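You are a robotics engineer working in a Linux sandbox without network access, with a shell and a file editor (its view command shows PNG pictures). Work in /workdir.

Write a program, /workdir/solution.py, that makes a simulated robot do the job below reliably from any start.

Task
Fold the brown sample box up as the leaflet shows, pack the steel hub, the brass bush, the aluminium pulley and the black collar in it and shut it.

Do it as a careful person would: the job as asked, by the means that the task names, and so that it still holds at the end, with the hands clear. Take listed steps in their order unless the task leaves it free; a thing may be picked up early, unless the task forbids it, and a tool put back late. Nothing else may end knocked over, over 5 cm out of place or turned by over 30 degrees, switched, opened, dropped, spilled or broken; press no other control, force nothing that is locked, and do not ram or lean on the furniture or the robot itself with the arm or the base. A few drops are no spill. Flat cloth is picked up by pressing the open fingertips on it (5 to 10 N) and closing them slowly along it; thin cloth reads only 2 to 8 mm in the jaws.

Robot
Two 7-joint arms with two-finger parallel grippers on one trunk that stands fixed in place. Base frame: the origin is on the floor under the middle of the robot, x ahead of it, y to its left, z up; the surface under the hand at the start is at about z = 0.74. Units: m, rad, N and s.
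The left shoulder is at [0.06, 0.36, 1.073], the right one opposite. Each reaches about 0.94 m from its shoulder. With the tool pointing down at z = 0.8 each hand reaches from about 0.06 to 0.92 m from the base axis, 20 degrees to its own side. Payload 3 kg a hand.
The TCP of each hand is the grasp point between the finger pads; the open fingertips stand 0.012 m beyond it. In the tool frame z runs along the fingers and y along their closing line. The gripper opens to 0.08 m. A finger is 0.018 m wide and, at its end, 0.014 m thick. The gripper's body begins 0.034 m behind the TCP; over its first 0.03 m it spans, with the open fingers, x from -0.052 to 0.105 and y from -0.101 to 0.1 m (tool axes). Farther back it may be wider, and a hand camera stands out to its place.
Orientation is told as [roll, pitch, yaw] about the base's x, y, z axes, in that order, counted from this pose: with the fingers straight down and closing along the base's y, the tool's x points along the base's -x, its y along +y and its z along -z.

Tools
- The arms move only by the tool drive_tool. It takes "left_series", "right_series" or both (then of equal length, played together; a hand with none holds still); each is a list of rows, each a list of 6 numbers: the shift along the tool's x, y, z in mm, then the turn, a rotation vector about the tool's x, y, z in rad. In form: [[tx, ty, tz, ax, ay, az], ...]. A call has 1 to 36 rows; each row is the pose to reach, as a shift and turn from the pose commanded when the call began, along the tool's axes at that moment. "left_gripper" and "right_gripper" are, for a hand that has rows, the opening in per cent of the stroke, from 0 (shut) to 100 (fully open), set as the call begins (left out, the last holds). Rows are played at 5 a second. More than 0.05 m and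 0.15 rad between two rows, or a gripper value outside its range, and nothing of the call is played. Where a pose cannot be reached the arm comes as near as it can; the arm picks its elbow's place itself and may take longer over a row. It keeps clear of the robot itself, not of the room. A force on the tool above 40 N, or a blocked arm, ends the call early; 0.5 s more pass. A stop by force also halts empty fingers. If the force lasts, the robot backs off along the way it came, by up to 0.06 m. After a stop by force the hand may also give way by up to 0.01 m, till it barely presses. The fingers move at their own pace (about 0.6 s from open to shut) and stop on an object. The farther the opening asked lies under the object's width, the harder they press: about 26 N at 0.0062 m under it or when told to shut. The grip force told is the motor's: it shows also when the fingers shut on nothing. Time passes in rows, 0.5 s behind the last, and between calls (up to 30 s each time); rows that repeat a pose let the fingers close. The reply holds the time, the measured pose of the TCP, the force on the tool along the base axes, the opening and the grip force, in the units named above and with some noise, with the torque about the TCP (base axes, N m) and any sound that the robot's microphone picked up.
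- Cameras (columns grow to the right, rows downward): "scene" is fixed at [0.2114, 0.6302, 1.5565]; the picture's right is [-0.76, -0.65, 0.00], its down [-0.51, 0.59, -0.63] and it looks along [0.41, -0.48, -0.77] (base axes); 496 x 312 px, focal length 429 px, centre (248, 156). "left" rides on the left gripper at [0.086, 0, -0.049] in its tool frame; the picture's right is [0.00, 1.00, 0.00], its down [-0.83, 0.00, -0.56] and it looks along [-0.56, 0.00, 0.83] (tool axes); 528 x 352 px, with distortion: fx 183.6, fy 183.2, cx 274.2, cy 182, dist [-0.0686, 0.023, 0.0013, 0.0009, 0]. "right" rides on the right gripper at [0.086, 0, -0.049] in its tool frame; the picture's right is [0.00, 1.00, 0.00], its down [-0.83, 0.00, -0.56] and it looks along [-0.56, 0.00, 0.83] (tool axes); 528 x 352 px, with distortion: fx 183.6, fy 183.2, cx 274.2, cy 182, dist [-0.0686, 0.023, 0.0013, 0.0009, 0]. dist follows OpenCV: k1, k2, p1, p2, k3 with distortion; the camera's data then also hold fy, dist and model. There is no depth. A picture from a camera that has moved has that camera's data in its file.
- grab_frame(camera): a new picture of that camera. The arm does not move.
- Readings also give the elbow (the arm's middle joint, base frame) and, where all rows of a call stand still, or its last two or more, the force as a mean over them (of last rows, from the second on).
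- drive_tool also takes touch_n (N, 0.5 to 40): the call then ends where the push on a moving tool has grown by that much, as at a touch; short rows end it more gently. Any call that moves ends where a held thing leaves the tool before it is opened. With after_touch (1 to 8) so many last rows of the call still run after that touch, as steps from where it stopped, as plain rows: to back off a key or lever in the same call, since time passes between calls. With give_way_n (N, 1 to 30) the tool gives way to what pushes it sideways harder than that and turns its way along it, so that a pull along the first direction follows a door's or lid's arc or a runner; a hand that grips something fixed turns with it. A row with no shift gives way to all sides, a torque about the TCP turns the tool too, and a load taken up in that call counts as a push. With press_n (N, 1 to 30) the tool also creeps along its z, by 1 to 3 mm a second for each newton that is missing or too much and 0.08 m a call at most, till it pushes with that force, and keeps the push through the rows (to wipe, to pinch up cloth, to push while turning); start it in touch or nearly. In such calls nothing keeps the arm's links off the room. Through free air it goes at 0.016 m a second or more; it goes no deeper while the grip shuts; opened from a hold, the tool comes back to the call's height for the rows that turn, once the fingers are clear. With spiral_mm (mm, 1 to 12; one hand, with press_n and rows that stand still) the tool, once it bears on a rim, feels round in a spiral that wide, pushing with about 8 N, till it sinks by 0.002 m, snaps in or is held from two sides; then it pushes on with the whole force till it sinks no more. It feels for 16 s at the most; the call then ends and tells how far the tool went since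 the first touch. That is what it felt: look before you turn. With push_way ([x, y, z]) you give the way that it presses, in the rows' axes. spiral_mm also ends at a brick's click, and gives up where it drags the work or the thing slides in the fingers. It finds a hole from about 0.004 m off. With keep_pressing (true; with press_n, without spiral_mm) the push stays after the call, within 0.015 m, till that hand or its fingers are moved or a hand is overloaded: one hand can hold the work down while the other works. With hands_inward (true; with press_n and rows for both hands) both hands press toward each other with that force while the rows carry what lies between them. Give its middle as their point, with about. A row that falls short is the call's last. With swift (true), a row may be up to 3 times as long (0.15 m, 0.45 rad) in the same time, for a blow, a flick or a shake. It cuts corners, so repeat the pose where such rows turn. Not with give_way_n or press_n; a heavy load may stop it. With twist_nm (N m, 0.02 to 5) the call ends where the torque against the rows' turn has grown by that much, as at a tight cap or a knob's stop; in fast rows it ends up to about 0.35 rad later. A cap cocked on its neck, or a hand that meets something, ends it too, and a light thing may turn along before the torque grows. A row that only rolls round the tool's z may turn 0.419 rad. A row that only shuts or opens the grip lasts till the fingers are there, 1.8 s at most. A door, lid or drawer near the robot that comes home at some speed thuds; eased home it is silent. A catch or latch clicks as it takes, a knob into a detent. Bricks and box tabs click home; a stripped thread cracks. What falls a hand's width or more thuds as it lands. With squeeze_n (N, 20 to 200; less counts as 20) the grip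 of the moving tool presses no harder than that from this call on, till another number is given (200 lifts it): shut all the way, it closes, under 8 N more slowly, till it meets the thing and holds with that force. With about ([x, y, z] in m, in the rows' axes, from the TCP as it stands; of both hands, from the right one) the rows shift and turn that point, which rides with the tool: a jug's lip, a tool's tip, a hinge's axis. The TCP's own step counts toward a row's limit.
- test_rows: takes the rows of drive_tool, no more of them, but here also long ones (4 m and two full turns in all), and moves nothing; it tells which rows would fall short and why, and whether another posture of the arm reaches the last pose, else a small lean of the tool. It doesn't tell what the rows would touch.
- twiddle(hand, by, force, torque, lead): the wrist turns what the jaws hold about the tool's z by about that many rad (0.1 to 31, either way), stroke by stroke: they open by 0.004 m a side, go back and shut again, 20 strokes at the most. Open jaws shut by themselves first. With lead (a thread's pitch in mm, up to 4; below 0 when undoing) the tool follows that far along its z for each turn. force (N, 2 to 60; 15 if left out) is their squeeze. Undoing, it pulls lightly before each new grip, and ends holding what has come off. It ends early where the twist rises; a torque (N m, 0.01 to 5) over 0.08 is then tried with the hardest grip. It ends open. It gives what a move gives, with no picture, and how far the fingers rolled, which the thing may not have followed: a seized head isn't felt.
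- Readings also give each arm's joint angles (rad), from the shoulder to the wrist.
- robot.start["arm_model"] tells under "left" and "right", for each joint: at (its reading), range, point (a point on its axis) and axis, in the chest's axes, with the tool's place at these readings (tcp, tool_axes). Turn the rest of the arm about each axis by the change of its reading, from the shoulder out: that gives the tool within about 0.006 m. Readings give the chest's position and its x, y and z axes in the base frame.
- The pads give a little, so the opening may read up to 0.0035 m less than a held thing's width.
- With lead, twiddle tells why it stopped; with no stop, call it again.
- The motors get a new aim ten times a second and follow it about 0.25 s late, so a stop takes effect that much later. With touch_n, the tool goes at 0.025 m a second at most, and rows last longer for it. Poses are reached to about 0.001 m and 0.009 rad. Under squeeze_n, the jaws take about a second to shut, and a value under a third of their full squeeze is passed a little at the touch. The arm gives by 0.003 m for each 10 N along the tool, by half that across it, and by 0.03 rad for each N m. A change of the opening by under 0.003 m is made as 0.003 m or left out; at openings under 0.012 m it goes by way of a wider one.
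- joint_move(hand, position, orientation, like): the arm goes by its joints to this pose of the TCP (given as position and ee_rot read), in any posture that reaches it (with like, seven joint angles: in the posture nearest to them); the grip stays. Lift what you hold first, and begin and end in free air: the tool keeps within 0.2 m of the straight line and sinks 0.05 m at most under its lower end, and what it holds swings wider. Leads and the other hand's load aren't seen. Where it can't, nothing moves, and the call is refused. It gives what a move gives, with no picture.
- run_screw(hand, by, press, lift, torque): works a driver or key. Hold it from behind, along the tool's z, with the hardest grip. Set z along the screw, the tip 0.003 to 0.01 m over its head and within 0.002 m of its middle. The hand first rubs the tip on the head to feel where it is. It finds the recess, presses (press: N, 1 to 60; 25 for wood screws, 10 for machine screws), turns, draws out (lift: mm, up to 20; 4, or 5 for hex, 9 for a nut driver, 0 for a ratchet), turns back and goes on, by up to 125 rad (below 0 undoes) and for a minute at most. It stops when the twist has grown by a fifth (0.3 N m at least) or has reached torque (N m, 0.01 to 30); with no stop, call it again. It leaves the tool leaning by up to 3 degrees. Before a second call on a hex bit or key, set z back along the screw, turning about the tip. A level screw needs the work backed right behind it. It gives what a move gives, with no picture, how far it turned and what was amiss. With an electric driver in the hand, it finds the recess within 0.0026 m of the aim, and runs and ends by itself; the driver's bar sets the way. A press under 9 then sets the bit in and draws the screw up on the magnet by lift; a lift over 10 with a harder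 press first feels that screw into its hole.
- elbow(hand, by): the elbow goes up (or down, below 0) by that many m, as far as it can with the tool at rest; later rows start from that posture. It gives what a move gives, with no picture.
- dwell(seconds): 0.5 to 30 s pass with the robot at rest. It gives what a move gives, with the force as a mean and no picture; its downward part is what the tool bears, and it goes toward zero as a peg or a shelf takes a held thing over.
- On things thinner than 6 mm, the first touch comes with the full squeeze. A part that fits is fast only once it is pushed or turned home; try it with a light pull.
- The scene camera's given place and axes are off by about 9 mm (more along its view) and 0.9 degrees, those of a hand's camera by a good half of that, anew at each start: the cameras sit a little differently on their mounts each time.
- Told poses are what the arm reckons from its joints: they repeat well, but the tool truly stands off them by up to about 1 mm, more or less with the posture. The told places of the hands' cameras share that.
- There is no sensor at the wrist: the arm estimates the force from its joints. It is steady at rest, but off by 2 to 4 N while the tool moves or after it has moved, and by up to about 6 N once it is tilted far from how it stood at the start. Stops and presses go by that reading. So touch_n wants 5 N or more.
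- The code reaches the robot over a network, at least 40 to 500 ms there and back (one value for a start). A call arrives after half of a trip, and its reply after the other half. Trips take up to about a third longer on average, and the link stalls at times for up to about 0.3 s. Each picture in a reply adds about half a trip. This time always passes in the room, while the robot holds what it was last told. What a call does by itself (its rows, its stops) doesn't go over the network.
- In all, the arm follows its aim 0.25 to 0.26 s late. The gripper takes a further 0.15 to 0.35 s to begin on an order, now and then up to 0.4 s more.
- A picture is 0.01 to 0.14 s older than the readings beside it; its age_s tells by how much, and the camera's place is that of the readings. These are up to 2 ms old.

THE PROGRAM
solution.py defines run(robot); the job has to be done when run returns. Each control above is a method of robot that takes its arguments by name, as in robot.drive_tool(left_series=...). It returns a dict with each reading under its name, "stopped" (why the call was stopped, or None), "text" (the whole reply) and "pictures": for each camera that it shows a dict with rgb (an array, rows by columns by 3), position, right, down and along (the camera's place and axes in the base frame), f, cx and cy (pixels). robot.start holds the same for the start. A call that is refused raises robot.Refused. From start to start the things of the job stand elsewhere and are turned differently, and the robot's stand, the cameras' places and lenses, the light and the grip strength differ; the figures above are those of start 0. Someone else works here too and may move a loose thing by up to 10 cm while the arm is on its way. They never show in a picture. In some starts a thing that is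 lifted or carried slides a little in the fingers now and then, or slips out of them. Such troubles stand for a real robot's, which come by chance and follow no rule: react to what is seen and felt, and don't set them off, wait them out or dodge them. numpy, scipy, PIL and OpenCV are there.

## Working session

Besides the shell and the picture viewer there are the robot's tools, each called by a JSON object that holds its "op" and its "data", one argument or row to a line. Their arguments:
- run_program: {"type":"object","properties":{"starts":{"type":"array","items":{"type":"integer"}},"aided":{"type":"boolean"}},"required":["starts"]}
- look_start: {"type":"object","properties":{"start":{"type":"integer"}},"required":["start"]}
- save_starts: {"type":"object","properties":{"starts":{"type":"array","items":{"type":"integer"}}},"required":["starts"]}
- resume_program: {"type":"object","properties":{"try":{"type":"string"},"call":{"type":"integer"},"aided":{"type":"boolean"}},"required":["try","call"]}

Start 0 reads:
clock: 0.0
left_position: [0.5377, 0.1304, 1.0414]
left_ee_rot: [0.0, 0.0, 0.0]
left_contact_force: [0.0, 0.0, 0.0]
left_ft_torque: [0.0, 0.0, 0.0]
left_width: 0.0801
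left_finger_force: 0.1
left_joint angles: [0.354, -0.021, 0.094, 2.175, 0.002, 0.99, 0.447]
left_elbow: [0.128, 0.327, 1.391]
right_position: [0.5268, -0.3392, 1.0731]
right_ee_rot: [0.0, -0.002, 0.002]
right_contact_force: [0.0, 0.0, 0.0]
right_ft_torque: [0.0, 0.0, 0.0]
right_width: 0.0801
right_finger_force: 0.0
right_joint angles: [0.033, -0.241, 0.01, 2.332, 0.002, 1.047, 0.04]
right_elbow: [0.0649, -0.3589, 1.4001]
chest position: [0.0001, 0.0, 1.073]
chest axes: [[1.0, 0.0, 0.0], [0.0, 1.0, 0.0], [0.0, 0.0, 1.0]]
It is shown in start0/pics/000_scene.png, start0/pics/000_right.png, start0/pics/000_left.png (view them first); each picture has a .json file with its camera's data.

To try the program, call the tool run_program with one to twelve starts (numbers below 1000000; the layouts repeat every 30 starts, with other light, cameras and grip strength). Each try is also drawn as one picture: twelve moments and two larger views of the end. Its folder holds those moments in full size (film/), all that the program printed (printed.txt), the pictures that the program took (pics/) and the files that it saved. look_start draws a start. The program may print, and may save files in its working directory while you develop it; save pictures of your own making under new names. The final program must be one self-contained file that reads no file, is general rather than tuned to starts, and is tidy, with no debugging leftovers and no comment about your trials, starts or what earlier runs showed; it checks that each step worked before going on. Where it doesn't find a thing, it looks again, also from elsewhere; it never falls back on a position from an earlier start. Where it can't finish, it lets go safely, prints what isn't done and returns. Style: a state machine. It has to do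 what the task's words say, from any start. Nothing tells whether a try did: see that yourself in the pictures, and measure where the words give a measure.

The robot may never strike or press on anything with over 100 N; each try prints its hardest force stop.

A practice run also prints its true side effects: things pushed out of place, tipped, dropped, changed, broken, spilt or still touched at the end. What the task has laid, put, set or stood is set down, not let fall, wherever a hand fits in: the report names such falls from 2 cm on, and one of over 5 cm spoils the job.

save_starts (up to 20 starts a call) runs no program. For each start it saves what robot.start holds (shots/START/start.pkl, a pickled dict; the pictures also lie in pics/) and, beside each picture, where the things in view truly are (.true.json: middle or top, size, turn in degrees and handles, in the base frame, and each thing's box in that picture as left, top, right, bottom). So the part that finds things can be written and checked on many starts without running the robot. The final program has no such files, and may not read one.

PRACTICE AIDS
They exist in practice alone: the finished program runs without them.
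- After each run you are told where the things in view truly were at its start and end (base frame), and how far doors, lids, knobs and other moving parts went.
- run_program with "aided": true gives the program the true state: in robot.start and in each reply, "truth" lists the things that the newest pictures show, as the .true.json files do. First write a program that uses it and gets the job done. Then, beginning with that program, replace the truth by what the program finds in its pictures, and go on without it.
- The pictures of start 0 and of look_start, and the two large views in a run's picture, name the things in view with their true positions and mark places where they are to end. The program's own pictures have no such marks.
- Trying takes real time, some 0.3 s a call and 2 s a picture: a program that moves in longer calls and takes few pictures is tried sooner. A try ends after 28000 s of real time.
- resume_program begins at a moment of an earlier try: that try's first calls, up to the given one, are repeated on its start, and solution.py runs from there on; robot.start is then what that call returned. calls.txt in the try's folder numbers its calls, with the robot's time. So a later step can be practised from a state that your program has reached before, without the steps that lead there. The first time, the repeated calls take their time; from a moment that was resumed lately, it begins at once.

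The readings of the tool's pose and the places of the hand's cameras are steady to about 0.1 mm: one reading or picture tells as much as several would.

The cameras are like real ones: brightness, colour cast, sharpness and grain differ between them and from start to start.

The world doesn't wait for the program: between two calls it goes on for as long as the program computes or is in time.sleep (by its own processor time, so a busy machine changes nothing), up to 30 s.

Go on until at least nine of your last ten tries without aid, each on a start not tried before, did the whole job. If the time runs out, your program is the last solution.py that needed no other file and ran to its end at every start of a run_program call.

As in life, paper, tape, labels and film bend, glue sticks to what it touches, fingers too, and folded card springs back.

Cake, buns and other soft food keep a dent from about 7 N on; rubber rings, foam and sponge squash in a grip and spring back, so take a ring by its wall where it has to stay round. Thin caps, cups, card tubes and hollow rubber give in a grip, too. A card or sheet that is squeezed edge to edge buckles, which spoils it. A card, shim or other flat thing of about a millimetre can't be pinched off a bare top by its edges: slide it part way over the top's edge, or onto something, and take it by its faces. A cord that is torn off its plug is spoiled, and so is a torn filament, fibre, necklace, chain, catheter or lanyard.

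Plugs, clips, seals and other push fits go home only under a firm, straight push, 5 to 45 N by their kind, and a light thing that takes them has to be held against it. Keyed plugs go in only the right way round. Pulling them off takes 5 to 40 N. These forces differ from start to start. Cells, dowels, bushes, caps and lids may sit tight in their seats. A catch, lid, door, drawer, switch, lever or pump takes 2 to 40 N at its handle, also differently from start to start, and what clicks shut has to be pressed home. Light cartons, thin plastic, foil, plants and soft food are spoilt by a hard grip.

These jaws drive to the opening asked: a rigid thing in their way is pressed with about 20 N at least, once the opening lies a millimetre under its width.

```bash
cd /workdir; ls -laR . | head -50; cat start0/pics/*.json; nproc; free -g; python3 -V
```

```text
.:
total 16
drwxr-xr-x  4 agent agent 4096 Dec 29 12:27 .
drwxr-xr-x 22 root  root  4096 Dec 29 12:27 ..
drwxr-xr-x  2 agent agent 4096 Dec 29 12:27 pics
drwxr-xr-x  3 agent agent 4096 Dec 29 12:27 start0

./pics:
total 8
drwxr-xr-x 2 agent agent 4096 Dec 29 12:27 .
drwxr-xr-x 4 agent agent 4096 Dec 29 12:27 ..

./start0:
total 12
drwxr-xr-x 3 agent agent 4096 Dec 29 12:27 .
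drwxr-xr-x 4 agent agent 4096 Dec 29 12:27 ..
drwxr-xr-x 2 agent agent 4096 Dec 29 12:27 pics

./start0/pics:
total 752
drwxr-xr-x 2 agent agent   4096 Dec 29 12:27 .
drwxr-xr-x 3 agent agent   4096 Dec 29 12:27 ..
-rw-r--r-- 1 agent agent    272 Jan  1  1970 000_left.json
-rw-r--r-- 1 agent agent 243614 Jan  1  1970 000_left.png
-rw-r--r-- 1 agent agent    270 Jan  1  1970 000_right.json
-rw-r--r-- 1 agent agent 248392 Jan  1  1970 000_right.png
-rw-r--r-- 1 agent agent    198 Jan  1  1970 000_scene.json
-rw-r--r-- 1 agent agent 251900 Jan  1  1970 000_scene.png
{"position": [0.4521, 0.131, 1.0912], "right": [-0.0001, 1.0, 0.0005], "down": [0.8268, -0.0002, 0.5626], "along": [0.5626, 0.0005, -0.8268], "f": 183.6, "cx": 274.2, "cy": 182.0, "fy": 183.2, "dist": [-0.0686, 0.023, 0.0013, 0.0009, 0], "model": "radial", "age_s": 0.015}{"position": [0.4409, -0.3397, 1.1225], "right": [-0.0022, 1.0, 0.0], "down": [0.8258, 0.0019, 0.5639], "along": [0.5639, 0.0013, -0.8258], "f": 183.6, "cx": 274.2, "cy": 182.0, "fy": 183.2, "dist": [-0.0686, 0.023, 0.0013, 0.0009, 0], "model": "radial", "age_s": 0.042}{"position": [0.2114, 0.6302, 1.5565], "right": [-0.7577, -0.6526, 0.0], "down": [-0.5051, 0.5864, -0.6332], "along": [0.4132, -0.4798, -0.774], "f": 428.6, "cx": 248.0, "cy": 156.0, "age_s": 0.094}2
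               total        used        free      shared  buff/cache   available
Mem:               3           0           3           0           0           3
Swap:              0           0           0
Python 3.13.15
```

View /workdir/start0/pics/000_scene.png

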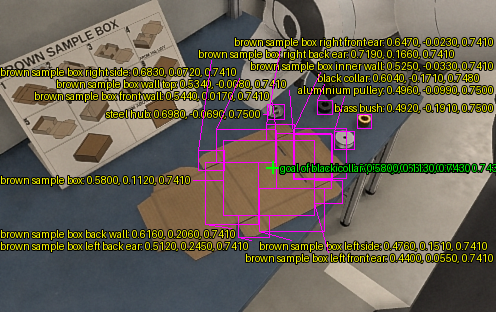

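View /workdir/start0/pics/000_right.png

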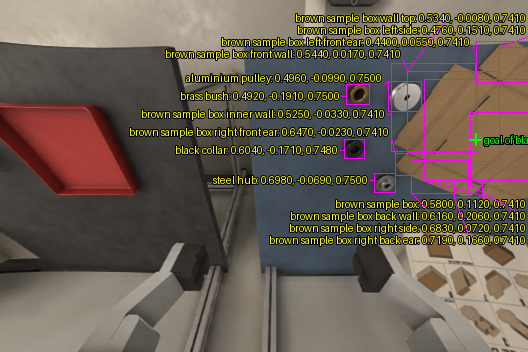

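View /workdir/start0/pics/000_left.png

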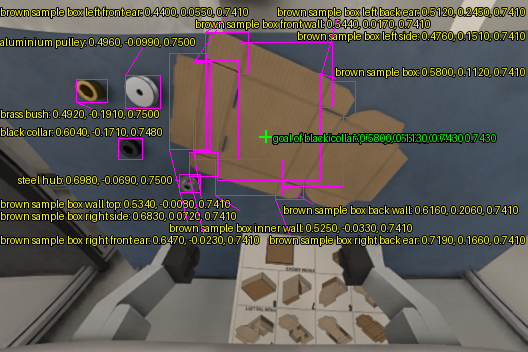

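{"op": "save_starts", "data": {
  "starts": [0,1,2,3,4,5,6,7,8,9,10,11,12,13,14,15,16,17,18,19]
}}

```text
shots/0: start.pkl, pics/000_scene.true.json, pics/000_right.true.json, pics/000_left.true.json
shots/1: start.pkl, pics/000_scene.true.json, pics/000_right.true.json, pics/000_left.true.json
shots/2: start.pkl, pics/000_scene.true.json, pics/000_right.true.json, pics/000_left.true.json
shots/3: start.pkl, pics/000_scene.true.json, pics/000_right.true.json, pics/000_left.true.json
shots/4: start.pkl, pics/000_scene.true.json, pics/000_right.true.json, pics/000_left.true.json
shots/5: start.pkl, pics/000_scene.true.json, pics/000_right.true.json, pics/000_left.true.json
shots/6: start.pkl, pics/000_scene.true.json, pics/000_right.true.json, pics/000_left.true.json
shots/7: start.pkl, pics/000_scene.true.json, pics/000_right.true.json, pics/000_left.true.json
shots/8: start.pkl, pics/000_scene.true.json, pics/000_right.true.json, pics/000_left.true.json
shots/9: start.pkl, pics/000_scene.true.json, pics/000_right.true.json, pics/000_left.true.json
shots/10: start.pkl, pics/000_scene.true.json, pics/000_right.true.json, pics/000_left.true.json
shots/11: start.pkl, pics/000_scene.true.json, pics/000_right.true.json, pics/000_left.true.json
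shots/12: start.pkl, pics/000_scene.true.json, pics/000_right.true.json, pics/000_left.true.json
shots/13: start.pkl, pics/000_scene.true.json, pics/000_right.true.json, pics/000_left.true.json
shots/14: start.pkl, pics/000_scene.true.json, pics/000_right.true.json, pics/000_left.true.json
shots/15: start.pkl, pics/000_scene.true.json, pics/000_right.true.json, pics/000_left.true.json
shots/16: start.pkl, pics/000_scene.true.json, pics/000_right.true.json, pics/000_left.true.json
shots/17: start.pkl, pics/000_scene.true.json, pics/000_right.true.json, pics/000_left.true.json
shots/18: start.pkl, pics/000_scene.true.json, pics/000_right.true.json, pics/000_left.true.json
shots/19: start.pkl, pics/000_scene.true.json, pics/000_right.true.json, pics/000_left.true.json
```

{"op": "save_starts", "data": {
  "starts": [20,21,22,23,24,25,26,27,28,29]
}}

```text
shots/20: start.pkl, pics/000_scene.true.json, pics/000_right.true.json, pics/000_left.true.json
shots/21: start.pkl, pics/000_scene.true.json, pics/000_right.true.json, pics/000_left.true.json
shots/22: start.pkl, pics/000_scene.true.json, pics/000_right.true.json, pics/000_left.true.json
shots/23: start.pkl, pics/000_scene.true.json, pics/000_right.true.json, pics/000_left.true.json
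shots/24: start.pkl, pics/000_scene.true.json, pics/000_right.true.json, pics/000_left.true.json
shots/25: start.pkl, pics/000_scene.true.json, pics/000_right.true.json, pics/000_left.true.json
shots/26: start.pkl, pics/000_scene.true.json, pics/000_right.true.json, pics/000_left.true.json
shots/27: start.pkl, pics/000_scene.true.json, pics/000_right.true.json, pics/000_left.true.json
shots/28: start.pkl, pics/000_scene.true.json, pics/000_right.true.json, pics/000_left.true.json
shots/29: start.pkl, pics/000_scene.true.json, pics/000_right.true.json, pics/000_left.true.json
```

```bash
cd /workdir; ls -R shots/0; python3 -c "
import pickle, json, numpy as np
s=pickle.load(open('shots/0/start.pkl','rb'))
for k,v in s.items():
    if k=='pictures':
        for c,d in v.items(): print(c,{a:(b.shape if a=='rgb' else b) for a,b in d.items()})
    else: print(k,v)
"; cat shots/0/pics/000_left.true.json; pip list 2>/dev/null
```

```text
shots/0:
pics
start.pkl

shots/0/pics:
000_left.json
000_left.png
000_left.true.json
000_right.json
000_right.png
000_right.true.json
000_scene.json
000_scene.png
000_scene.true.json
stopped None
text clock: 0.0
left_position: [0.5377, 0.1304, 1.0414]
left_ee_rot: [0.0, 0.0, 0.0]
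left_contact_force: [0.0, 0.0, 0.0]
left_ft_torque: [0.0, 0.0, 0.0]
left_width: 0.0801
left_finger_force: 0.1
left_joint angles: [0.354, -0.021, 0.094, 2.175, 0.002, 0.99, 0.447]
left_elbow: [0.128, 0.327, 1.391]
right_position: [0.5268, -0.3392, 1.0731]
right_ee_rot: [0.0, -0.002, 0.002]
right_contact_force: [0.0, 0.0, 0.0]
right_ft_torque: [0.0, 0.0, 0.0]
right_width: 0.0801
right_finger_force: 0.0
right_joint angles: [0.033, -0.241, 0.01, 2.332, 0.002, 1.047, 0.04]
right_elbow: [0.0649, -0.3589, 1.4001]
chest position: [0.0001, 0.0, 1.073]
chest axes: [[1.0, 0.0, 0.0], [0.0, 1.0, 0.0], [0.0, 0.0, 1.0]]
clock 0.0
left_position [0.5377, 0.1304, 1.0414]
left_ee_rot [0.0, 0.0, 0.0]
left_contact_force [0.0, 0.0, 0.0]
left_ft_torque [0.0, 0.0, 0.0]
left_width 0.0801
left_finger_force 0.1
left_joint angles [0.354, -0.021, 0.094, 2.175, 0.002, 0.99, 0.447]
left_elbow [0.128, 0.327, 1.391]
right_position [0.5268, -0.3392, 1.0731]
right_ee_rot [0.0, -0.002, 0.002]
right_contact_force [0.0, 0.0, 0.0]
right_ft_torque [0.0, 0.0, 0.0]
right_width 0.0801
right_finger_force 0.0
right_joint angles [0.033, -0.241, 0.01, 2.332, 0.002, 1.047, 0.04]
right_elbow [0.0649, -0.3589, 1.4001]
chest position [0.0001, 0.0, 1.073]
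chest axes [[1.0, 0.0, 0.0], [0.0, 1.0, 0.0], [0.0, 0.0, 1.0]]
scene {'position': array([0.2114, 0.6302, 1.5565]), 'right': array([-0.7577, -0.6526,  0.    ]), 'down': array([-0.5051,  0.5864, -0.6332]), 'along': array([ 0.4132, -0.4798, -0.774 ]), 'f': 428.6, 'cx': 248.0, 'cy': 156.0, 'age_s': 0.094, 'rgb': (312, 496, 3)}
right {'position': array([ 0.4409, -0.3397,  1.1225]), 'right': array([-0.0022,  1.    ,  0.    ]), 'down': array([0.8258, 0.0019, 0.5639]), 'along': array([ 0.5639,  0.0013, -0.8258]), 'f': 183.6, 'cx': 274.2, 'cy': 182.0, 'fy': 183.2, 'dist': array([-0.0686,  0.023 ,  0.0013,  0.0009,  0.    ]), 'model': 'radial', 'age_s': 0.042, 'rgb': (352, 528, 3)}
left {'position': array([0.4521, 0.131 , 1.0912]), 'right': array([-1.e-04,  1.e+00,  5.e-04]), 'down': array([ 8.268e-01, -2.000e-04,  5.626e-01]), 'along': array([ 5.626e-01,  5.000e-04, -8.268e-01]), 'f': 183.6, 'cx': 274.2, 'cy': 182.0, 'fy': 183.2, 'dist': array([-0.0686,  0.023 ,  0.0013,  0.0009,  0.    ]), 'model': 'radial', 'age_s': 0.015, 'rgb': (352, 528, 3)}
arm_model {'left': {'at': [0.3536, -0.02112, 0.09407, 2.17381, 0.00244, 0.9889, 0.44663], 'range': [[-2.86234, 2.86234], [-1.72788, 1.72788], [-2.86234, 2.86234], [0.10472, 3.03687], [-2.86234, 2.86234], [-0.57596, 3.12414], [-3.64774, 2.07694]], 'point': [[0.06, 0.36, 0.0], [0.06, 0.36, 0.0], [0.0537, 0.3623, 0.3159], [0.1281, 0.3266, 0.3177], [0.4583, 0.1684, 0.1755], [0.4583, 0.1684, 0.1755], [0.5376, 0.1304, 0.0684]], 'axis': [[0.0, 0.0, -1.0], [0.3462, 0.9382, 0.0], [0.0198, -0.0073, -0.9998], [0.4328, 0.9015, 0.002], [-0.7535, 0.3605, 0.5498], [0.4316, 0.9021, 0.0], [0.0002, -0.0001, 1.0]], 'slides': [False, False, False, False, False, False, False], 'tcp': [0.5376, 0.1304, -0.0316], 'tool_axes': [[-1.0, -0.0004, 0.0002], [-0.0004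, 1.0, 0.0001], [-0.0002, 0.0001, -1.0]]}, 'right': {'at': [0.03368, -0.24033, 0.0103, 2.33246, 0.00244, 1.04807, 0.03997], 'range': [[-2.86234, 2.86234], [-1.72788, 1.72788], [-2.86234, 2.86234], [0.10472, 3.03687], [-2.86234, 2.86234], [-0.57596, 3.12414], [-3.64774, 2.07694]], 'point': [[0.06, -0.36, 0.0], [0.06, -0.36, 0.0], [-0.0152, -0.3625, 0.3069], [0.0649, -0.359, 0.3266], [0.4386, -0.3429, 0.2068], [0.4386, -0.3429, 0.2068], [0.5267, -0.3392, 0.1]], 'axis': [[0.0, 0.0, 1.0], [-0.0337, 0.9994, 0.0], [-0.2378, -0.008, 0.9713], [-0.0437, 0.999, -0.0025], [0.8664, 0.0367, -0.498], [-0.0425, 0.9991, -0.0003], [0.0014, -0.0002, -1.0]], 'slides': [False, False, False, False, False, False, False], 'tcp': [0.5268, -0.3392, 0.0], 'tool_axes': [[-1.0, -0.0026, -0.0014], [-0.0026, 1.0, -0.0002], [0.0014, -0.0002, -1.0]]}}
{"time_s": 0.0, "things": [{"name": "brown sample box", "centre": [0.58, 0.112, 0.741], "size": [0.173, 0.153, 0.003], "yaw": -21.0, "tilt": 0, "foot_top_z": [0.74, 0.743], "box": [217, 73, 320, 180]}, {"name": "steel hub", "centre": [0.698, -0.069, 0.75], "size": [0.048, 0.048, 0.02], "yaw": 51.0, "tilt": 0, "foot_top_z": [0.74, 0.76], "box": [179, 174, 200, 192]}, {"name": "brown sample box inside", "top": [0.58, 0.113, 0.743], "size": [0.146, 0.116], "yaw": -21.0}, {"name": "brass bush", "centre": [0.492, -0.191, 0.75], "size": [0.032, 0.032, 0.021], "yaw": 28.0, "tilt": 0, "foot_top_z": [0.74, 0.761], "box": [76, 79, 107, 102]}, {"name": "aluminium pulley", "centre": [0.496, -0.099, 0.75], "size": [0.048, 0.048, 0.02], "yaw": 89.0, "tilt": 0, "foot_top_z": [0.74, 0.76], "box": [125, 75, 160, 108]}, {"name": "black collar", "centre": [0.604, -0.171, 0.748], "size": [0.04, 0.04, 0.017], "yaw": 42.0, "tilt": 0, "foot_top_z": [0.74, 0.757], "box": [118, 138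, 142, 159]}, {"name": "brown sample box left side", "centre": [0.476, 0.151, 0.741], "moves": "turns", "axis": [0.36, 0.93, 0.0], "pivot": [0.499, 0.142, 0.741], "now": 0.0, "shut_open": [90.0, 0.0], "box": [239, 42, 332, 107]}, {"name": "brown sample box back wall", "centre": [0.616, 0.206, 0.741], "moves": "turns", "axis": [0.93, -0.36, 0.0], "pivot": [0.607, 0.183, 0.741], "now": -0.0, "shut_open": [90.0, 0.0], "box": [283, 107, 343, 186]}, {"name": "brown sample box front wall", "centre": [0.544, 0.017, 0.741], "moves": "turns", "axis": [-0.93, 0.36, 0.0], "pivot": [0.553, 0.04, 0.741], "now": -0.0, "shut_open": [90.0, 0.0], "box": [195, 60, 238, 159]}, {"name": "brown sample box left back ear", "centre": [0.512, 0.245, 0.741], "handles": [[0.529, 0.26, 0.741]], "moves": "turns", "axis": [0.93, -0.36, 0.0], "pivot": [0.502, 0.22, 0.741], "now": 0.0, "shut_open": [90.0, 0.0], "box": [319, 81, 355, 117]}, {"name": "brown sample box left front ear", "centre": [0.44, 0.055, 0.741], "handles": [[0.441, 0.031, 0.741]], "moves": "turns", "axis": [-0.93, 0.36, 0.0], "pivot": [0.45, 0.083, 0.741], "now": -0.0, "shut_open": [90.0, 0.0], "box": [205, 32, 248, 73]}, {"name": "brown sample box wall top", "centre": [0.534, -0.008, 0.741], "moves": "turns", "axis": [-0.93, 0.36, 0.0], "pivot": [0.535, -0.005, 0.741], "now": -0.0, "shut_open": [90.0, 0.0], "box": [193, 62, 210, 150]}, {"name": "brown sample box right side", "centre": [0.683, 0.072, 0.741], "moves": "turns", "axis": [-0.36, -0.93, 0.0], "pivot": [0.661, 0.081, 0.741], "now": 0.0, "shut_open": [90.0, 0.0], "box": [215, 159, 282, 195]}, {"name": "brown sample box inner wall", "centre": [0.525, -0.033, 0.741], "handles": [[0.519, -0.048, 0.741]], "moves": "turns", "axis": [-0.93, 0.36, 0.0], "pivot": [0.533, -0.011, 0.741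], "now": 0.0, "shut_open": [90.0, 0.0], "box": [169, 53, 206, 149]}, {"name": "brown sample box right back ear", "centre": [0.719, 0.166, 0.741], "handles": [[0.722, 0.187, 0.741]], "moves": "turns", "axis": [0.93, -0.36, 0.0], "pivot": [0.71, 0.14, 0.741], "now": 0.0, "shut_open": [90.0, 0.0], "box": [275, 181, 303, 199]}, {"name": "brown sample box right front ear", "centre": [0.647, -0.023, 0.741], "handles": [[0.635, -0.043, 0.741]], "moves": "turns", "axis": [-0.93, 0.36, 0.0], "pivot": [0.658, 0.004, 0.741], "now": -0.0, "shut_open": [90.0, 0.0], "box": [189, 152, 218, 176]}]}
```

```bash
cd /workdir; mkdir -p v; python3 -c "
import pickle, json, numpy as np, cv2
for st in [0]:
  s=pickle.load(open(f'shots/{st}/start.pkl','rb'))
  for c,d in s['pictures'].items():
    cv2.imwrite(f'v/s{st}_{c}.png', cv2.resize(d['rgb'][...,::-1],None,fx=3,fy=3,interpolation=cv2.INTER_CUBIC))
"; python3 -c "
import json
for t in json.load(open('shots/0/pics/000_scene.true.json'))['things']: print(t)
"; python3 -c "import scipy, cv2, numpy, PIL; print(scipy.__version__, cv2.__version__, numpy.__version__, PIL.__version__)"; python3 -c "import mujoco"; python3 -c "import matplotlib"; which gcc g++ cc
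```

```text
{'name': 'brown sample box', 'centre': [0.58, 0.112, 0.741], 'size': [0.173, 0.153, 0.003], 'yaw': -21.0, 'tilt': 0, 'foot_top_z': [0.74, 0.743], 'box': [223, 140, 314, 215]}
{'name': 'steel hub', 'centre': [0.698, -0.069, 0.75], 'size': [0.048, 0.048, 0.02], 'yaw': 51.0, 'tilt': 0, 'foot_top_z': [0.74, 0.76], 'box': [267, 104, 284, 119]}
{'name': 'brown sample box inside', 'top': [0.58, 0.113, 0.743], 'size': [0.146, 0.116], 'yaw': -21.0}
{'name': 'brass bush', 'centre': [0.492, -0.191, 0.75], 'size': [0.032, 0.032, 0.021], 'yaw': 28.0, 'tilt': 0, 'foot_top_z': [0.74, 0.761], 'box': [357, 114, 371, 128]}
{'name': 'aluminium pulley', 'centre': [0.496, -0.099, 0.75], 'size': [0.048, 0.048, 0.02], 'yaw': 89.0, 'tilt': 0, 'foot_top_z': [0.74, 0.76], 'box': [334, 131, 354, 149]}
{'name': 'black collar', 'centre': [0.604, -0.171, 0.748], 'size': [0.04, 0.04, 0.017], 'yaw': 42.0, 'tilt': 0, 'foot_top_z': [0.74, 0.757], 'box': [317, 100, 332, 114]}
{'name': 'brown sample box left side', 'centre': [0.476, 0.151, 0.741], 'moves': 'turns', 'axis': [0.36, 0.93, 0.0], 'pivot': [0.499, 0.142, 0.741], 'now': 0.0, 'shut_open': [90.0, 0.0], 'box': [259, 188, 324, 231]}
{'name': 'brown sample box back wall', 'centre': [0.616, 0.206, 0.741], 'moves': 'turns', 'axis': [0.93, -0.36, 0.0], 'pivot': [0.607, 0.183, 0.741], 'now': -0.0, 'shut_open': [90.0, 0.0], 'box': [205, 162, 258, 224]}
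{'name': 'brown sample box front wall', 'centre': [0.544, 0.017, 0.741], 'moves': 'turns', 'axis': [-0.93, 0.36, 0.0], 'pivot': [0.553, 0.04, 0.741], 'now': -0.0, 'shut_open': [90.0, 0.0], 'box': [276, 133, 331, 188]}
{'name': 'brown sample box left back ear', 'centre': [0.512, 0.245, 0.741], 'handles': [[0.529, 0.26, 0.741]], 'moves': 'turns', 'axis': [0.93, -0.36, 0.0], 'pivot': [0.502, 0.22, 0.741], 'now': 0.0, 'shut_open': [90.0, 0.0], 'box': [238, 215, 269, 237]}
{'name': 'brown sample box left front ear', 'centre': [0.44, 0.055, 0.741], 'handles': [[0.441, 0.031, 0.741]], 'moves': 'turns', 'axis': [-0.93, 0.36, 0.0], 'pivot': [0.45, 0.083, 0.741], 'now': -0.0, 'shut_open': [90.0, 0.0], 'box': [314, 180, 342, 203]}
{'name': 'brown sample box wall top', 'centre': [0.534, -0.008, 0.741], 'moves': 'turns', 'axis': [-0.93, 0.36, 0.0], 'pivot': [0.535, -0.005, 0.741], 'now': -0.0, 'shut_open': [90.0, 0.0], 'box': [293, 134, 332, 179]}
{'name': 'brown sample box right side', 'centre': [0.683, 0.072, 0.741], 'moves': 'turns', 'axis': [-0.36, -0.93, 0.0], 'pivot': [0.661, 0.081, 0.741], 'now': 0.0, 'shut_open': [90.0, 0.0], 'box': [216, 129, 275, 162]}
{'name': 'brown sample box inner wall', 'centre': [0.525, -0.033, 0.741], 'handles': [[0.519, -0.048, 0.741]], 'moves': 'turns', 'axis': [-0.93, 0.36, 0.0], 'pivot': [0.533, -0.011, 0.741], 'now': 0.0, 'shut_open': [90.0, 0.0], 'box': [294, 128, 346, 178]}
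{'name': 'brown sample box right back ear', 'centre': [0.719, 0.166, 0.741], 'handles': [[0.722, 0.187, 0.741]], 'moves': 'turns', 'axis': [0.93, -0.36, 0.0], 'pivot': [0.71, 0.14, 0.741], 'now': 0.0, 'shut_open': [90.0, 0.0], 'box': [198, 150, 224, 170]}
{'name': 'brown sample box right front ear', 'centre': [0.647, -0.023, 0.741], 'handles': [[0.635, -0.043, 0.741]], 'moves': 'turns', 'axis': [-0.93, 0.36, 0.0], 'pivot': [0.658, 0.004, 0.741], 'now': -0.0, 'shut_open': [90.0, 0.0], 'box': [266, 124, 294, 140]}
1.16.1 4.12.0 2.3.5 12.3.0Traceback (most recent call last):
  File "<string>", line 1, in <module>
    import matplotlib
ModuleNotFoundError: No module named 'matplotlib'
which: no gcc in (/usr/local/sbin:/usr/local/bin:/usr/sbin:/usr/bin:/sbin:/bin)
which: no g++ in (/usr/local/sbin:/usr/local/bin:/usr/sbin:/usr/bin:/sbin:/bin)
which: no cc in (/usr/local/sbin:/usr/local/bin:/usr/sbin:/usr/bin:/sbin:/bin)
```

View /workdir/v/s0_scene.png

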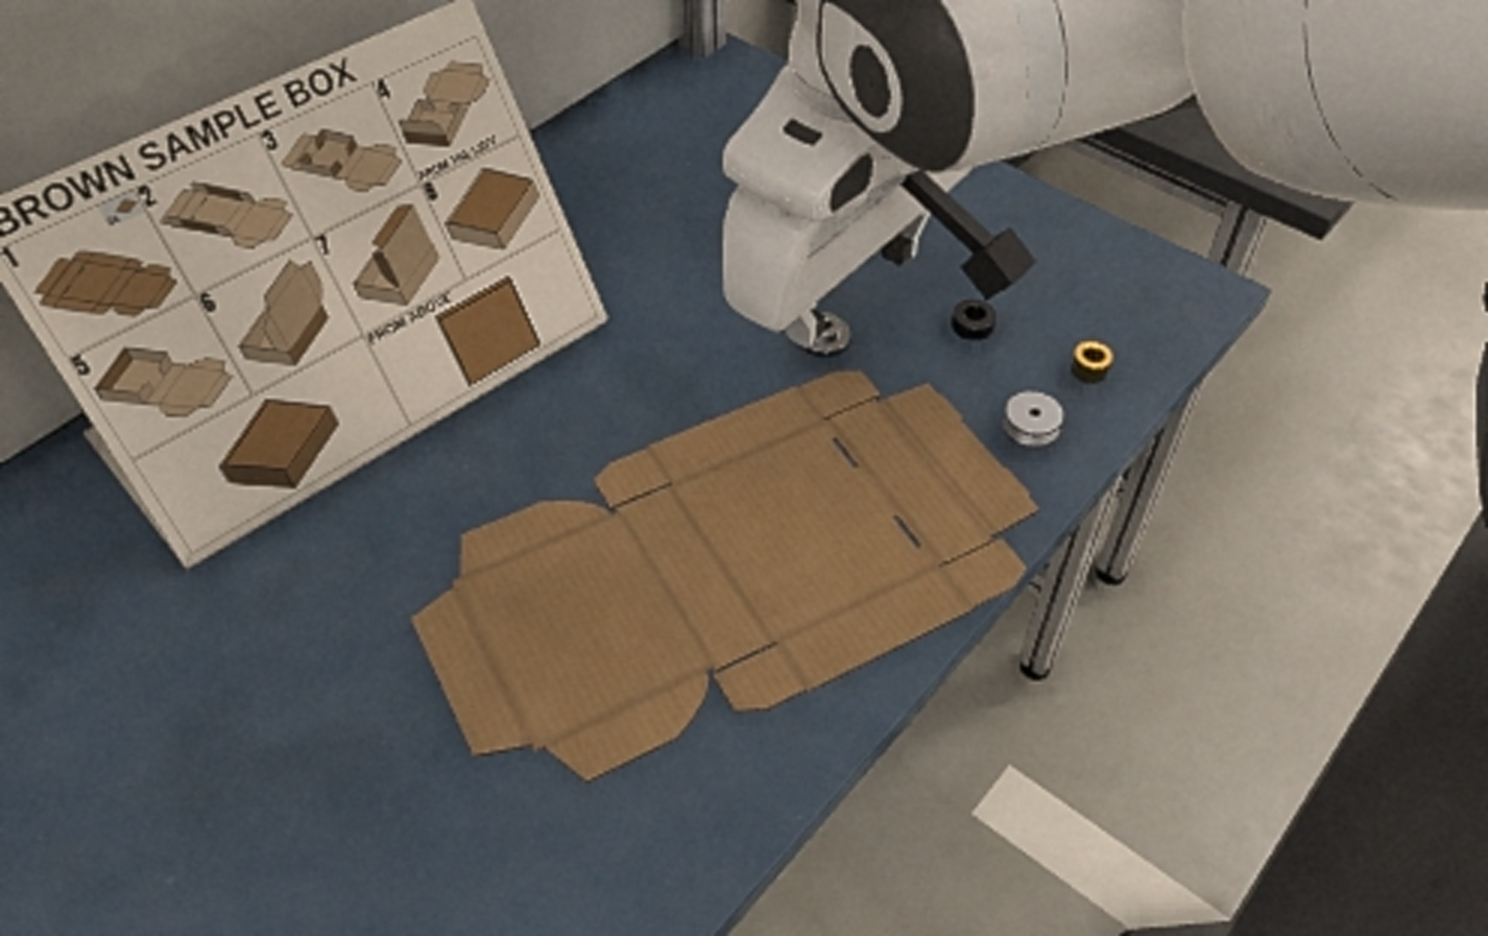

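View /workdir/v/s0_left.png

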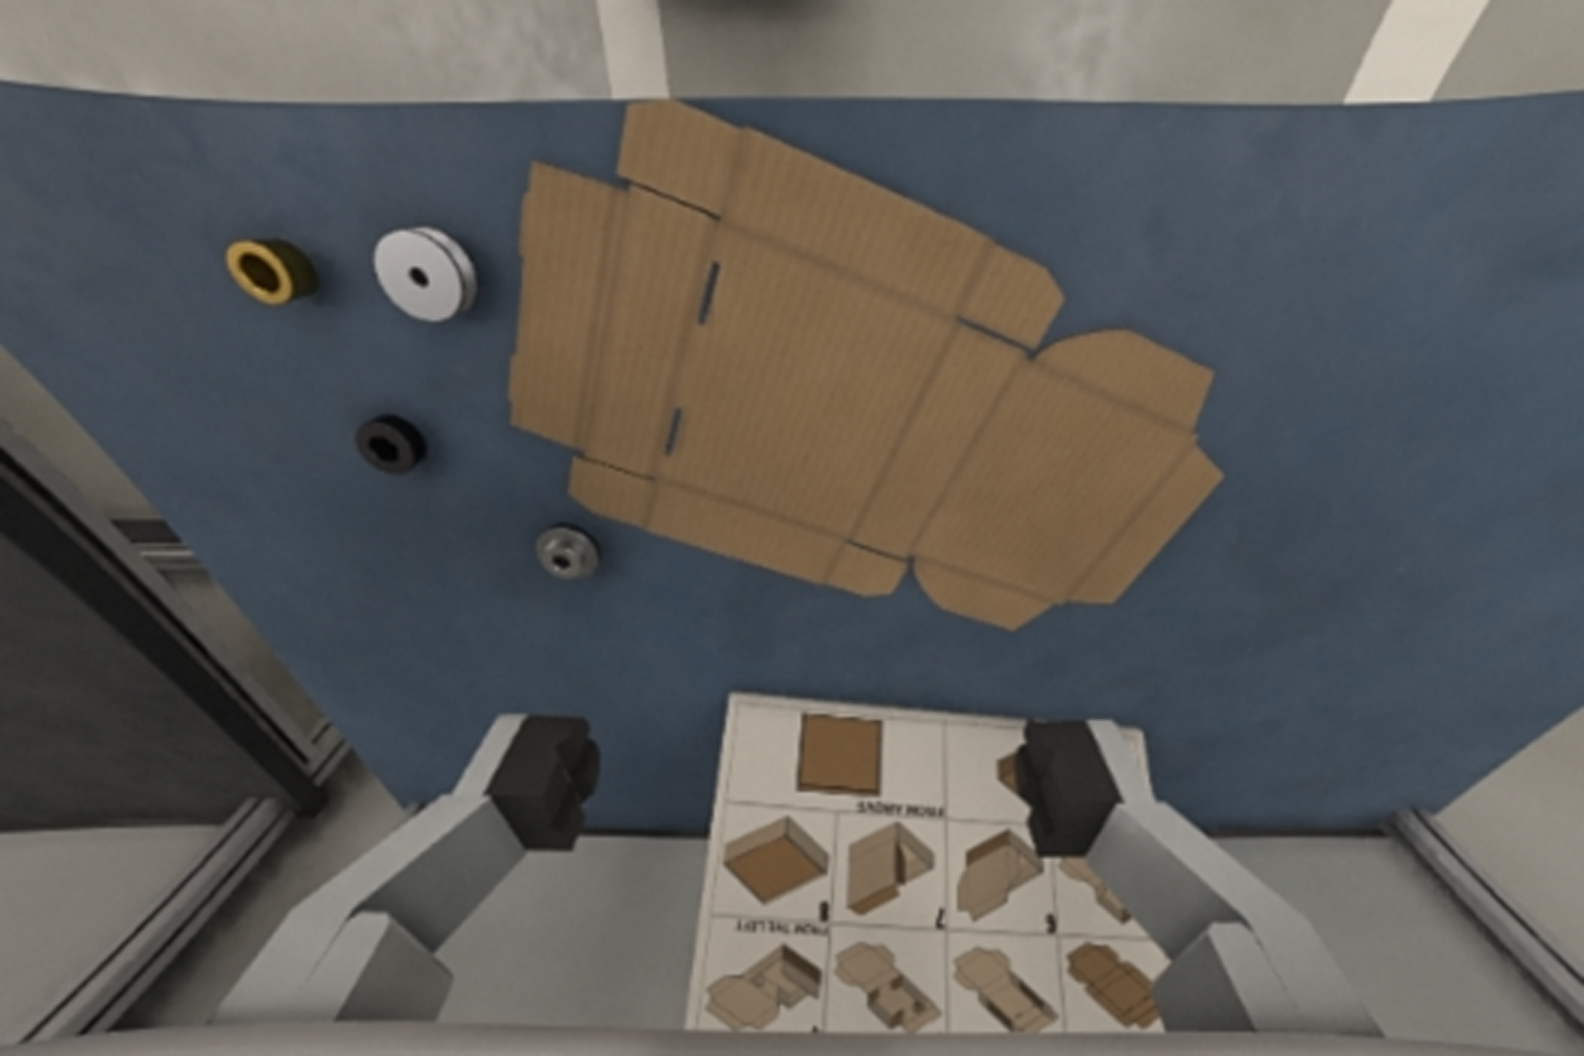

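```bash
cd /workdir; python3 -c "
import pickle, json, numpy as np, cv2
for part in range(3):
  ims=[]
  for st in range(part*10,part*10+10):
    s=pickle.load(open(f'shots/{st}/start.pkl','rb'))
    im=s['pictures']['scene']['rgb'][...,::-1].copy()
    im=cv2.resize(im,(496,312))
    cv2.putText(im,str(st),(5,20),0,0.7,(0,255,255),2)
    ims.append(im)
  ims+= [np.zeros_like(ims[0])]*2
  cv2.imwrite(f'v/all{part}.png',np.vstack([np.hstack(ims[i*3:i*3+3]) for i in range(4)]))
for st in range(30):
    s=pickle.load(open(f'shots/{st}/start.pkl','rb'))
    th={}
    for c in ['scene','left','right']:
        for t in json.load(open(f'shots/{st}/pics/000_{c}.true.json'))['things']: th[t['name']]=t
    b=th.get('brown sample box')
    print(st,b['centre'],b['size'],b['yaw'],th['brown sample box inside']['size'],[ (n.split()[-1],t['centre'][:2],t['size'][1:]) for n,t in th.items() if 'brown' not in n], s['left_position'], s['right_position'], s['pictures']['scene']['position'], s['pictures']['scene']['rgb'].shape, s['chest position'])
"
```

```text
0 [0.58, 0.112, 0.741] [0.173, 0.153, 0.003] -21.0 [0.146, 0.116] [('hub', [0.698, -0.069], [0.048, 0.02]), ('bush', [0.492, -0.191], [0.032, 0.021]), ('pulley', [0.496, -0.099], [0.048, 0.02]), ('collar', [0.604, -0.171], [0.04, 0.017])] [0.5377, 0.1304, 1.0414] [0.5268, -0.3392, 1.0731] [0.2114 0.6302 1.5565] (312, 496, 3) [0.0001, 0.0, 1.073]
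1 [0.664, 0.223, 0.741] [0.173, 0.153, 0.003] 13.0 [0.146, 0.116] [('hub', [0.481, -0.196], [0.048, 0.02]), ('bush', [0.643, 0.001], [0.032, 0.021]), ('pulley', [0.643, -0.072], [0.048, 0.02]), ('collar', [0.503, 0.011], [0.04, 0.017])] [0.4975, 0.2776, 1.0266] [0.5247, -0.1151, 0.9766] [-0.0163  0.7921  1.7715] (312, 496, 3) [0.0, 0.0, 1.0732]
2 [0.477, 0.178, 0.741] [0.173, 0.153, 0.003] -12.0 [0.146, 0.116] [('hub', [0.376, -0.114], [0.048, 0.02]), ('bush', [0.52, -0.146], [0.032, 0.021]), ('pulley', [0.689, -0.07], [0.048, 0.02]), ('collar', [0.48, -0.245], [0.04, 0.017]), ('leaflet', [0.8, 0.218], [0.193, 0.265])] [0.5929, 0.3153, 1.0718] [0.5375, -0.2455, 1.0034] [0.046  0.7536 1.3786] (312, 496, 3) [0.0, -0.0, 1.073]
3 [0.502, 0.18, 0.741] [0.173, 0.153, 0.003] 19.0 [0.146, 0.116] [('hub', [0.44, -0.061], [0.048, 0.02]), ('bush', [0.635, -0.007], [0.032, 0.021]), ('pulley', [0.655, -0.216], [0.048, 0.02]), ('collar', [0.4, -0.269], [0.04, 0.017])] [0.4664, 0.2477, 1.0183] [0.508, -0.2368, 0.984] [-0.0979  0.8743  1.7984] (312, 496, 3) [-0.0001, -0.0002, 1.073]
4 [0.51, 0.124, 0.741] [0.173, 0.153, 0.003] -28.0 [0.146, 0.116] [('hub', [0.645, -0.054], [0.048, 0.02]), ('bush', [0.529, -0.131], [0.032, 0.021]), ('pulley', [0.455, -0.132], [0.048, 0.02]), ('collar', [0.297, -0.079], [0.04, 0.017]), ('leaflet', [0.852, 0.084], [0.193, 0.265])] [0.5963, 0.25, 0.9854] [0.4923, -0.2276, 1.0774] [ 0.1899 -0.0059  2.1075] (312, 496, 3) [0.0001, -0.0001, 1.0731]
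5 [0.514, 0.131, 0.741] [0.173, 0.153, 0.003] -15.0 [0.146, 0.116] [('hub', [0.658, -0.061], [0.048, 0.02]), ('bush', [0.573, -0.067], [0.032, 0.021]), ('pulley', [0.755, -0.118], [0.048, 0.02]), ('collar', [0.671, -0.18], [0.04, 0.017]), ('leaflet', [0.869, 0.213], [0.193, 0.265])] [0.6398, 0.2016, 0.9888] [0.5342, -0.3038, 1.0058] [0.1902 1.0676 1.5244] (312, 496, 3) [0.0002, -0.0001, 1.0731]
6 [0.568, 0.298, 0.741] [0.173, 0.153, 0.003] 168.0 [0.146, 0.116] [('hub', [0.537, -0.09], [0.048, 0.02]), ('bush', [0.825, -0.072], [0.032, 0.021]), ('pulley', [0.708, -0.077], [0.048, 0.02]), ('collar', [0.642, -0.183], [0.04, 0.017]), ('leaflet', [0.891, 0.212], [0.193, 0.265])] [0.6147, 0.2916, 1.0756] [0.5336, -0.1883, 1.044] [0.3046 0.7538 1.4106] (312, 496, 3) [0.0002, -0.0001, 1.0731]
7 [0.508, 0.172, 0.741] [0.173, 0.153, 0.003] -31.0 [0.146, 0.116] [('hub', [0.37, -0.033], [0.048, 0.02]), ('bush', [0.427, -0.158], [0.032, 0.021]), ('pulley', [0.633, -0.004], [0.048, 0.02]), ('collar', [0.651, -0.132], [0.04, 0.017]), ('leaflet', [0.893, 0.126], [0.193, 0.265])] [0.6148, 0.2168, 1.0585] [0.4996, -0.2266, 1.0815] [0.0177 1.0657 1.5257] (312, 496, 3) [0.0001, 0.0, 1.0729]
8 [0.515, 0.23, 0.741] [0.173, 0.153, 0.003] -14.0 [0.146, 0.116] [('hub', [0.421, -0.121], [0.048, 0.02]), ('bush', [0.671, 0.089], [0.032, 0.021]), ('pulley', [0.641, -0.01], [0.048, 0.02]), ('collar', [0.403, -0.023], [0.04, 0.017])] [0.5204, 0.2682, 0.9759] [0.536, -0.1265, 0.9896] [0.2385 0.7428 1.589 ] (312, 496, 3) [-0.0, 0.0, 1.0729]
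9 [0.452, 0.194, 0.741] [0.173, 0.153, 0.003] -25.0 [0.146, 0.116] [('hub', [0.704, -0.156], [0.048, 0.02]), ('bush', [0.403, -0.143], [0.032, 0.021]), ('pulley', [0.577, -0.17], [0.048, 0.02]), ('collar', [0.485, 0.004], [0.04, 0.017])] [0.5104, 0.1916, 0.9719] [0.4955, -0.233, 1.0047] [0.181  1.4451 1.8859] (312, 496, 3) [0.0, -0.0, 1.0729]
10 [0.658, 0.276, 0.741] [0.173, 0.153, 0.003] 157.0 [0.146, 0.116] [('hub', [0.614, -0.221], [0.048, 0.02]), ('bush', [0.824, -0.016], [0.032, 0.021]), ('pulley', [0.8, -0.243], [0.048, 0.02]), ('collar', [0.628, -0.142], [0.04, 0.017])] [0.5394, 0.2676, 1.0599] [0.5579, -0.1721, 1.0229] [0.625  0.702  1.5745] (312, 496, 3) [-0.0, -0.0001, 1.0731]
11 [0.512, 0.12, 0.741] [0.173, 0.153, 0.003] 34.0 [0.146, 0.116] [('hub', [0.472, -0.089], [0.048, 0.02]), ('bush', [0.589, -0.253], [0.032, 0.021]), ('pulley', [0.738, -0.125], [0.048, 0.02]), ('collar', [0.629, -0.119], [0.04, 0.017]), ('leaflet', [0.9, 0.237], [0.193, 0.265])] [0.6592, 0.152, 1.0642] [0.4418, -0.2996, 1.0469] [0.2625 0.7153 1.5001] (312, 496, 3) [-0.0, -0.0, 1.073]
12 [0.564, 0.275, 0.741] [0.173, 0.153, 0.003] 16.0 [0.146, 0.116] [('hub', [0.447, -0.002], [0.048, 0.02]), ('bush', [0.623, -0.124], [0.032, 0.021]), ('pulley', [0.554, 0.001], [0.048, 0.02]), ('collar', [0.766, -0.066], [0.04, 0.017])] [0.5731, 0.2465, 1.044] [0.6459, -0.2457, 1.0017] [0.123  0.803  1.4392] (312, 496, 3) [0.0002, -0.0001, 1.0731]
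13 [0.508, 0.151, 0.741] [0.173, 0.153, 0.003] 0.0 [0.146, 0.116] [('hub', [0.575, -0.122], [0.048, 0.02]), ('bush', [0.431, -0.043], [0.032, 0.021]), ('pulley', [0.55, -0.251], [0.048, 0.02]), ('collar', [0.46, -0.185], [0.04, 0.017])] [0.5515, 0.2344, 1.0462] [0.4503, -0.255, 1.0186] [0.1585 0.7112 1.4232] (312, 496, 3) [-0.0001, -0.0001, 1.0728]
14 [0.656, 0.299, 0.741] [0.173, 0.153, 0.003] -12.0 [0.146, 0.116] [('hub', [0.756, 0.102], [0.048, 0.02]), ('bush', [0.725, -0.028], [0.032, 0.021]), ('pulley', [0.577, -0.236], [0.048, 0.02]), ('collar', [0.526, -0.103], [0.04, 0.017])] [0.552, 0.3121, 1.0268] [0.5176, -0.1224, 1.0259] [0.1963 0.8858 1.3619] (312, 496, 3) [0.0, 0.0, 1.073]
15 [0.517, 0.114, 0.741] [0.173, 0.153, 0.003] -11.0 [0.146, 0.116] [('hub', [0.611, -0.194], [0.048, 0.02]), ('bush', [0.686, 0.013], [0.032, 0.021]), ('pulley', [0.468, -0.209], [0.048, 0.02]), ('collar', [0.622, -0.093], [0.04, 0.017]), ('leaflet', [0.857, 0.298], [0.193, 0.265])] [0.6248, 0.1905, 0.9735] [0.5583, -0.1991, 0.9807] [0.344  0.8618 1.3745] (312, 496, 3) [0.0001, -0.0, 1.073]
16 [0.568, 0.276, 0.741] [0.173, 0.153, 0.003] -8.0 [0.146, 0.116] [('hub', [0.838, -0.129], [0.048, 0.02]), ('bush', [0.666, -0.1], [0.032, 0.021]), ('pulley', [0.679, -0.171], [0.048, 0.02]), ('collar', [0.807, 0.081], [0.04, 0.017])] [0.5856, 0.302, 1.0329] [0.5273, -0.1801, 0.9849] [0.0424 0.6441 1.4841] (312, 496, 3) [0.0, -0.0002, 1.0731]
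17 [0.581, 0.267, 0.741] [0.173, 0.153, 0.003] 25.0 [0.146, 0.116] [('hub', [0.712, -0.096], [0.048, 0.02]), ('bush', [0.541, -0.01], [0.032, 0.021]), ('pulley', [0.485, -0.176], [0.048, 0.02]), ('collar', [0.651, -0.003], [0.04, 0.017])] [0.6282, 0.2599, 1.0383] [0.6335, -0.235, 0.983] [-0.1929  0.9359  1.5701] (312, 496, 3) [0.0, 0.0001, 1.0729]
18 [0.547, 0.159, 0.741] [0.173, 0.153, 0.003] 11.0 [0.146, 0.116] [('hub', [0.616, -0.334], [0.048, 0.02]), ('bush', [0.715, -0.135], [0.032, 0.021]), ('pulley', [0.603, -0.241], [0.048, 0.02]), ('collar', [0.48, -0.101], [0.04, 0.017])] [0.5814, 0.1751, 0.9939] [0.5741, -0.2854, 1.0453] [0.0684 0.6433 1.4356] (312, 496, 3) [0.0, -0.0, 1.073]
19 [0.628, 0.237, 0.741] [0.173, 0.153, 0.003] -10.0 [0.146, 0.116] [('hub', [0.551, -0.001], [0.048, 0.02]), ('bush', [0.655, -0.061], [0.032, 0.021]), ('pulley', [0.536, -0.089], [0.048, 0.02]), ('collar', [0.642, -0.253], [0.04, 0.017])] [0.4955, 0.2112, 1.0014] [0.6059, -0.2144, 1.0332] [0.0973 1.4368 1.8046] (312, 496, 3) [-0.0001, 0.0, 1.073]
20 [0.547, 0.227, 0.741] [0.173, 0.153, 0.003] -19.0 [0.146, 0.116] [('hub', [0.686, 0.001], [0.048, 0.02]), ('bush', [0.636, -0.15], [0.032, 0.021]), ('pulley', [0.622, -0.072], [0.048, 0.02]), ('collar', [0.723, -0.123], [0.04, 0.017]), ('leaflet', [0.91, 0.365], [0.193, 0.265])] [0.586, 0.3631, 1.0577] [0.5388, -0.2042, 1.0423] [0.2698 0.8761 1.3994] (312, 496, 3) [0.0002, 0.0002, 1.073]
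21 [0.443, 0.296, 0.741] [0.173, 0.153, 0.003] -15.0 [0.146, 0.116] [('hub', [0.357, 0.052], [0.048, 0.02]), ('bush', [0.611, -0.062], [0.032, 0.021]), ('pulley', [0.57, 0.036], [0.048, 0.02]), ('collar', [0.392, -0.105], [0.04, 0.017])] [0.4356, 0.323, 1.0663] [0.478, -0.0782, 1.0133] [-0.0812  1.1965  1.5319] (312, 496, 3) [-0.0001, 0.0001, 1.073]
22 [0.548, 0.173, 0.741] [0.173, 0.153, 0.003] -3.0 [0.146, 0.116] [('hub', [0.46, -0.19], [0.048, 0.02]), ('bush', [0.571, -0.04], [0.032, 0.021]), ('pulley', [0.649, -0.062], [0.048, 0.02]), ('collar', [0.419, -0.019], [0.04, 0.017])] [0.5633, 0.2419, 0.9816] [0.5879, -0.2309, 1.0006] [-0.2137  1.3742  1.6821] (312, 496, 3) [0.0002, 0.0001, 1.0731]
23 [0.538, 0.367, 0.741] [0.173, 0.153, 0.003] 136.0 [0.146, 0.116] [('hub', [0.425, -0.051], [0.048, 0.02]), ('bush', [0.492, -0.075], [0.032, 0.021]), ('pulley', [0.563, -0.062], [0.048, 0.02]), ('collar', [0.729, -0.018], [0.04, 0.017])] [0.5106, 0.4323, 1.0772] [0.4819, -0.0567, 1.0265] [ 0.0087 -0.1857  1.5029] (312, 496, 3) [-0.0003, -0.0001, 1.0731]
24 [0.494, 0.268, 0.741] [0.173, 0.153, 0.003] 144.0 [0.146, 0.116] [('hub', [0.589, -0.207], [0.048, 0.02]), ('bush', [0.423, -0.154], [0.032, 0.021]), ('pulley', [0.794, -0.14], [0.048, 0.02]), ('collar', [0.513, -0.145], [0.04, 0.017])] [0.5468, 0.2104, 1.0416] [0.5116, -0.1583, 1.0019] [-0.0125  0.6573  1.4039] (312, 496, 3) [0.0001, -0.0001, 1.073]
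25 [0.536, 0.231, 0.741] [0.173, 0.153, 0.003] -6.0 [0.146, 0.116] [('hub', [0.437, -0.171], [0.048, 0.02]), ('bush', [0.661, -0.199], [0.032, 0.021]), ('pulley', [0.418, -0.007], [0.048, 0.02]), ('collar', [0.612, -0.1], [0.04, 0.017])] [0.5434, 0.1845, 1.0289] [0.5013, -0.2728, 0.9748] [0.1646 0.7789 1.4222] (312, 496, 3) [0.0003, 0.0, 1.073]
26 [0.523, 0.187, 0.741] [0.173, 0.153, 0.003] 47.0 [0.146, 0.116] [('hub', [0.376, -0.086], [0.048, 0.02]), ('bush', [0.474, -0.094], [0.032, 0.021]), ('pulley', [0.651, -0.001], [0.048, 0.02]), ('collar', [0.367, 0.005], [0.04, 0.017]), ('leaflet', [0.835, 0.281], [0.193, 0.265])] [0.5671, 0.2284, 1.0132] [0.5748, -0.2571, 1.0198] [0.1549 0.1047 2.1244] (312, 496, 3) [-0.0001, -0.0, 1.0731]
27 [0.406, 0.178, 0.741] [0.173, 0.153, 0.003] -3.0 [0.146, 0.116] [('hub', [0.633, -0.035], [0.048, 0.02]), ('bush', [0.509, -0.02], [0.032, 0.021]), ('pulley', [0.534, -0.157], [0.048, 0.02]), ('collar', [0.435, -0.099], [0.04, 0.017])] [0.4704, 0.2181, 1.0494] [0.6179, -0.2164, 0.983] [0.0657 0.7537 1.357 ] (312, 496, 3) [-0.0, 0.0, 1.0728]
28 [0.593, 0.115, 0.741] [0.173, 0.153, 0.003] -2.0 [0.146, 0.116] [('hub', [0.613, -0.122], [0.048, 0.02]), ('bush', [0.52, -0.248], [0.032, 0.021]), ('pulley', [0.437, -0.173], [0.048, 0.02]), ('collar', [0.441, -0.29], [0.04, 0.017]), ('leaflet', [0.836, 0.197], [0.193, 0.265])] [0.601, 0.2262, 1.047] [0.5178, -0.3358, 0.9947] [0.3498 0.7159 1.4731] (312, 496, 3) [-0.0001, 0.0002, 1.0731]
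29 [0.675, 0.224, 0.741] [0.173, 0.153, 0.003] -5.0 [0.146, 0.116] [('hub', [0.561, -0.284], [0.048, 0.02]), ('bush', [0.559, -0.043], [0.032, 0.021]), ('pulley', [0.814, -0.089], [0.048, 0.02]), ('collar', [0.724, -0.12], [0.04, 0.017])] [0.5118, 0.2381, 0.9938] [0.5643, -0.292, 1.0721] [-0.1405  1.3472  1.7265] (312, 496, 3) [-0.0, 0.0001, 1.073]
```

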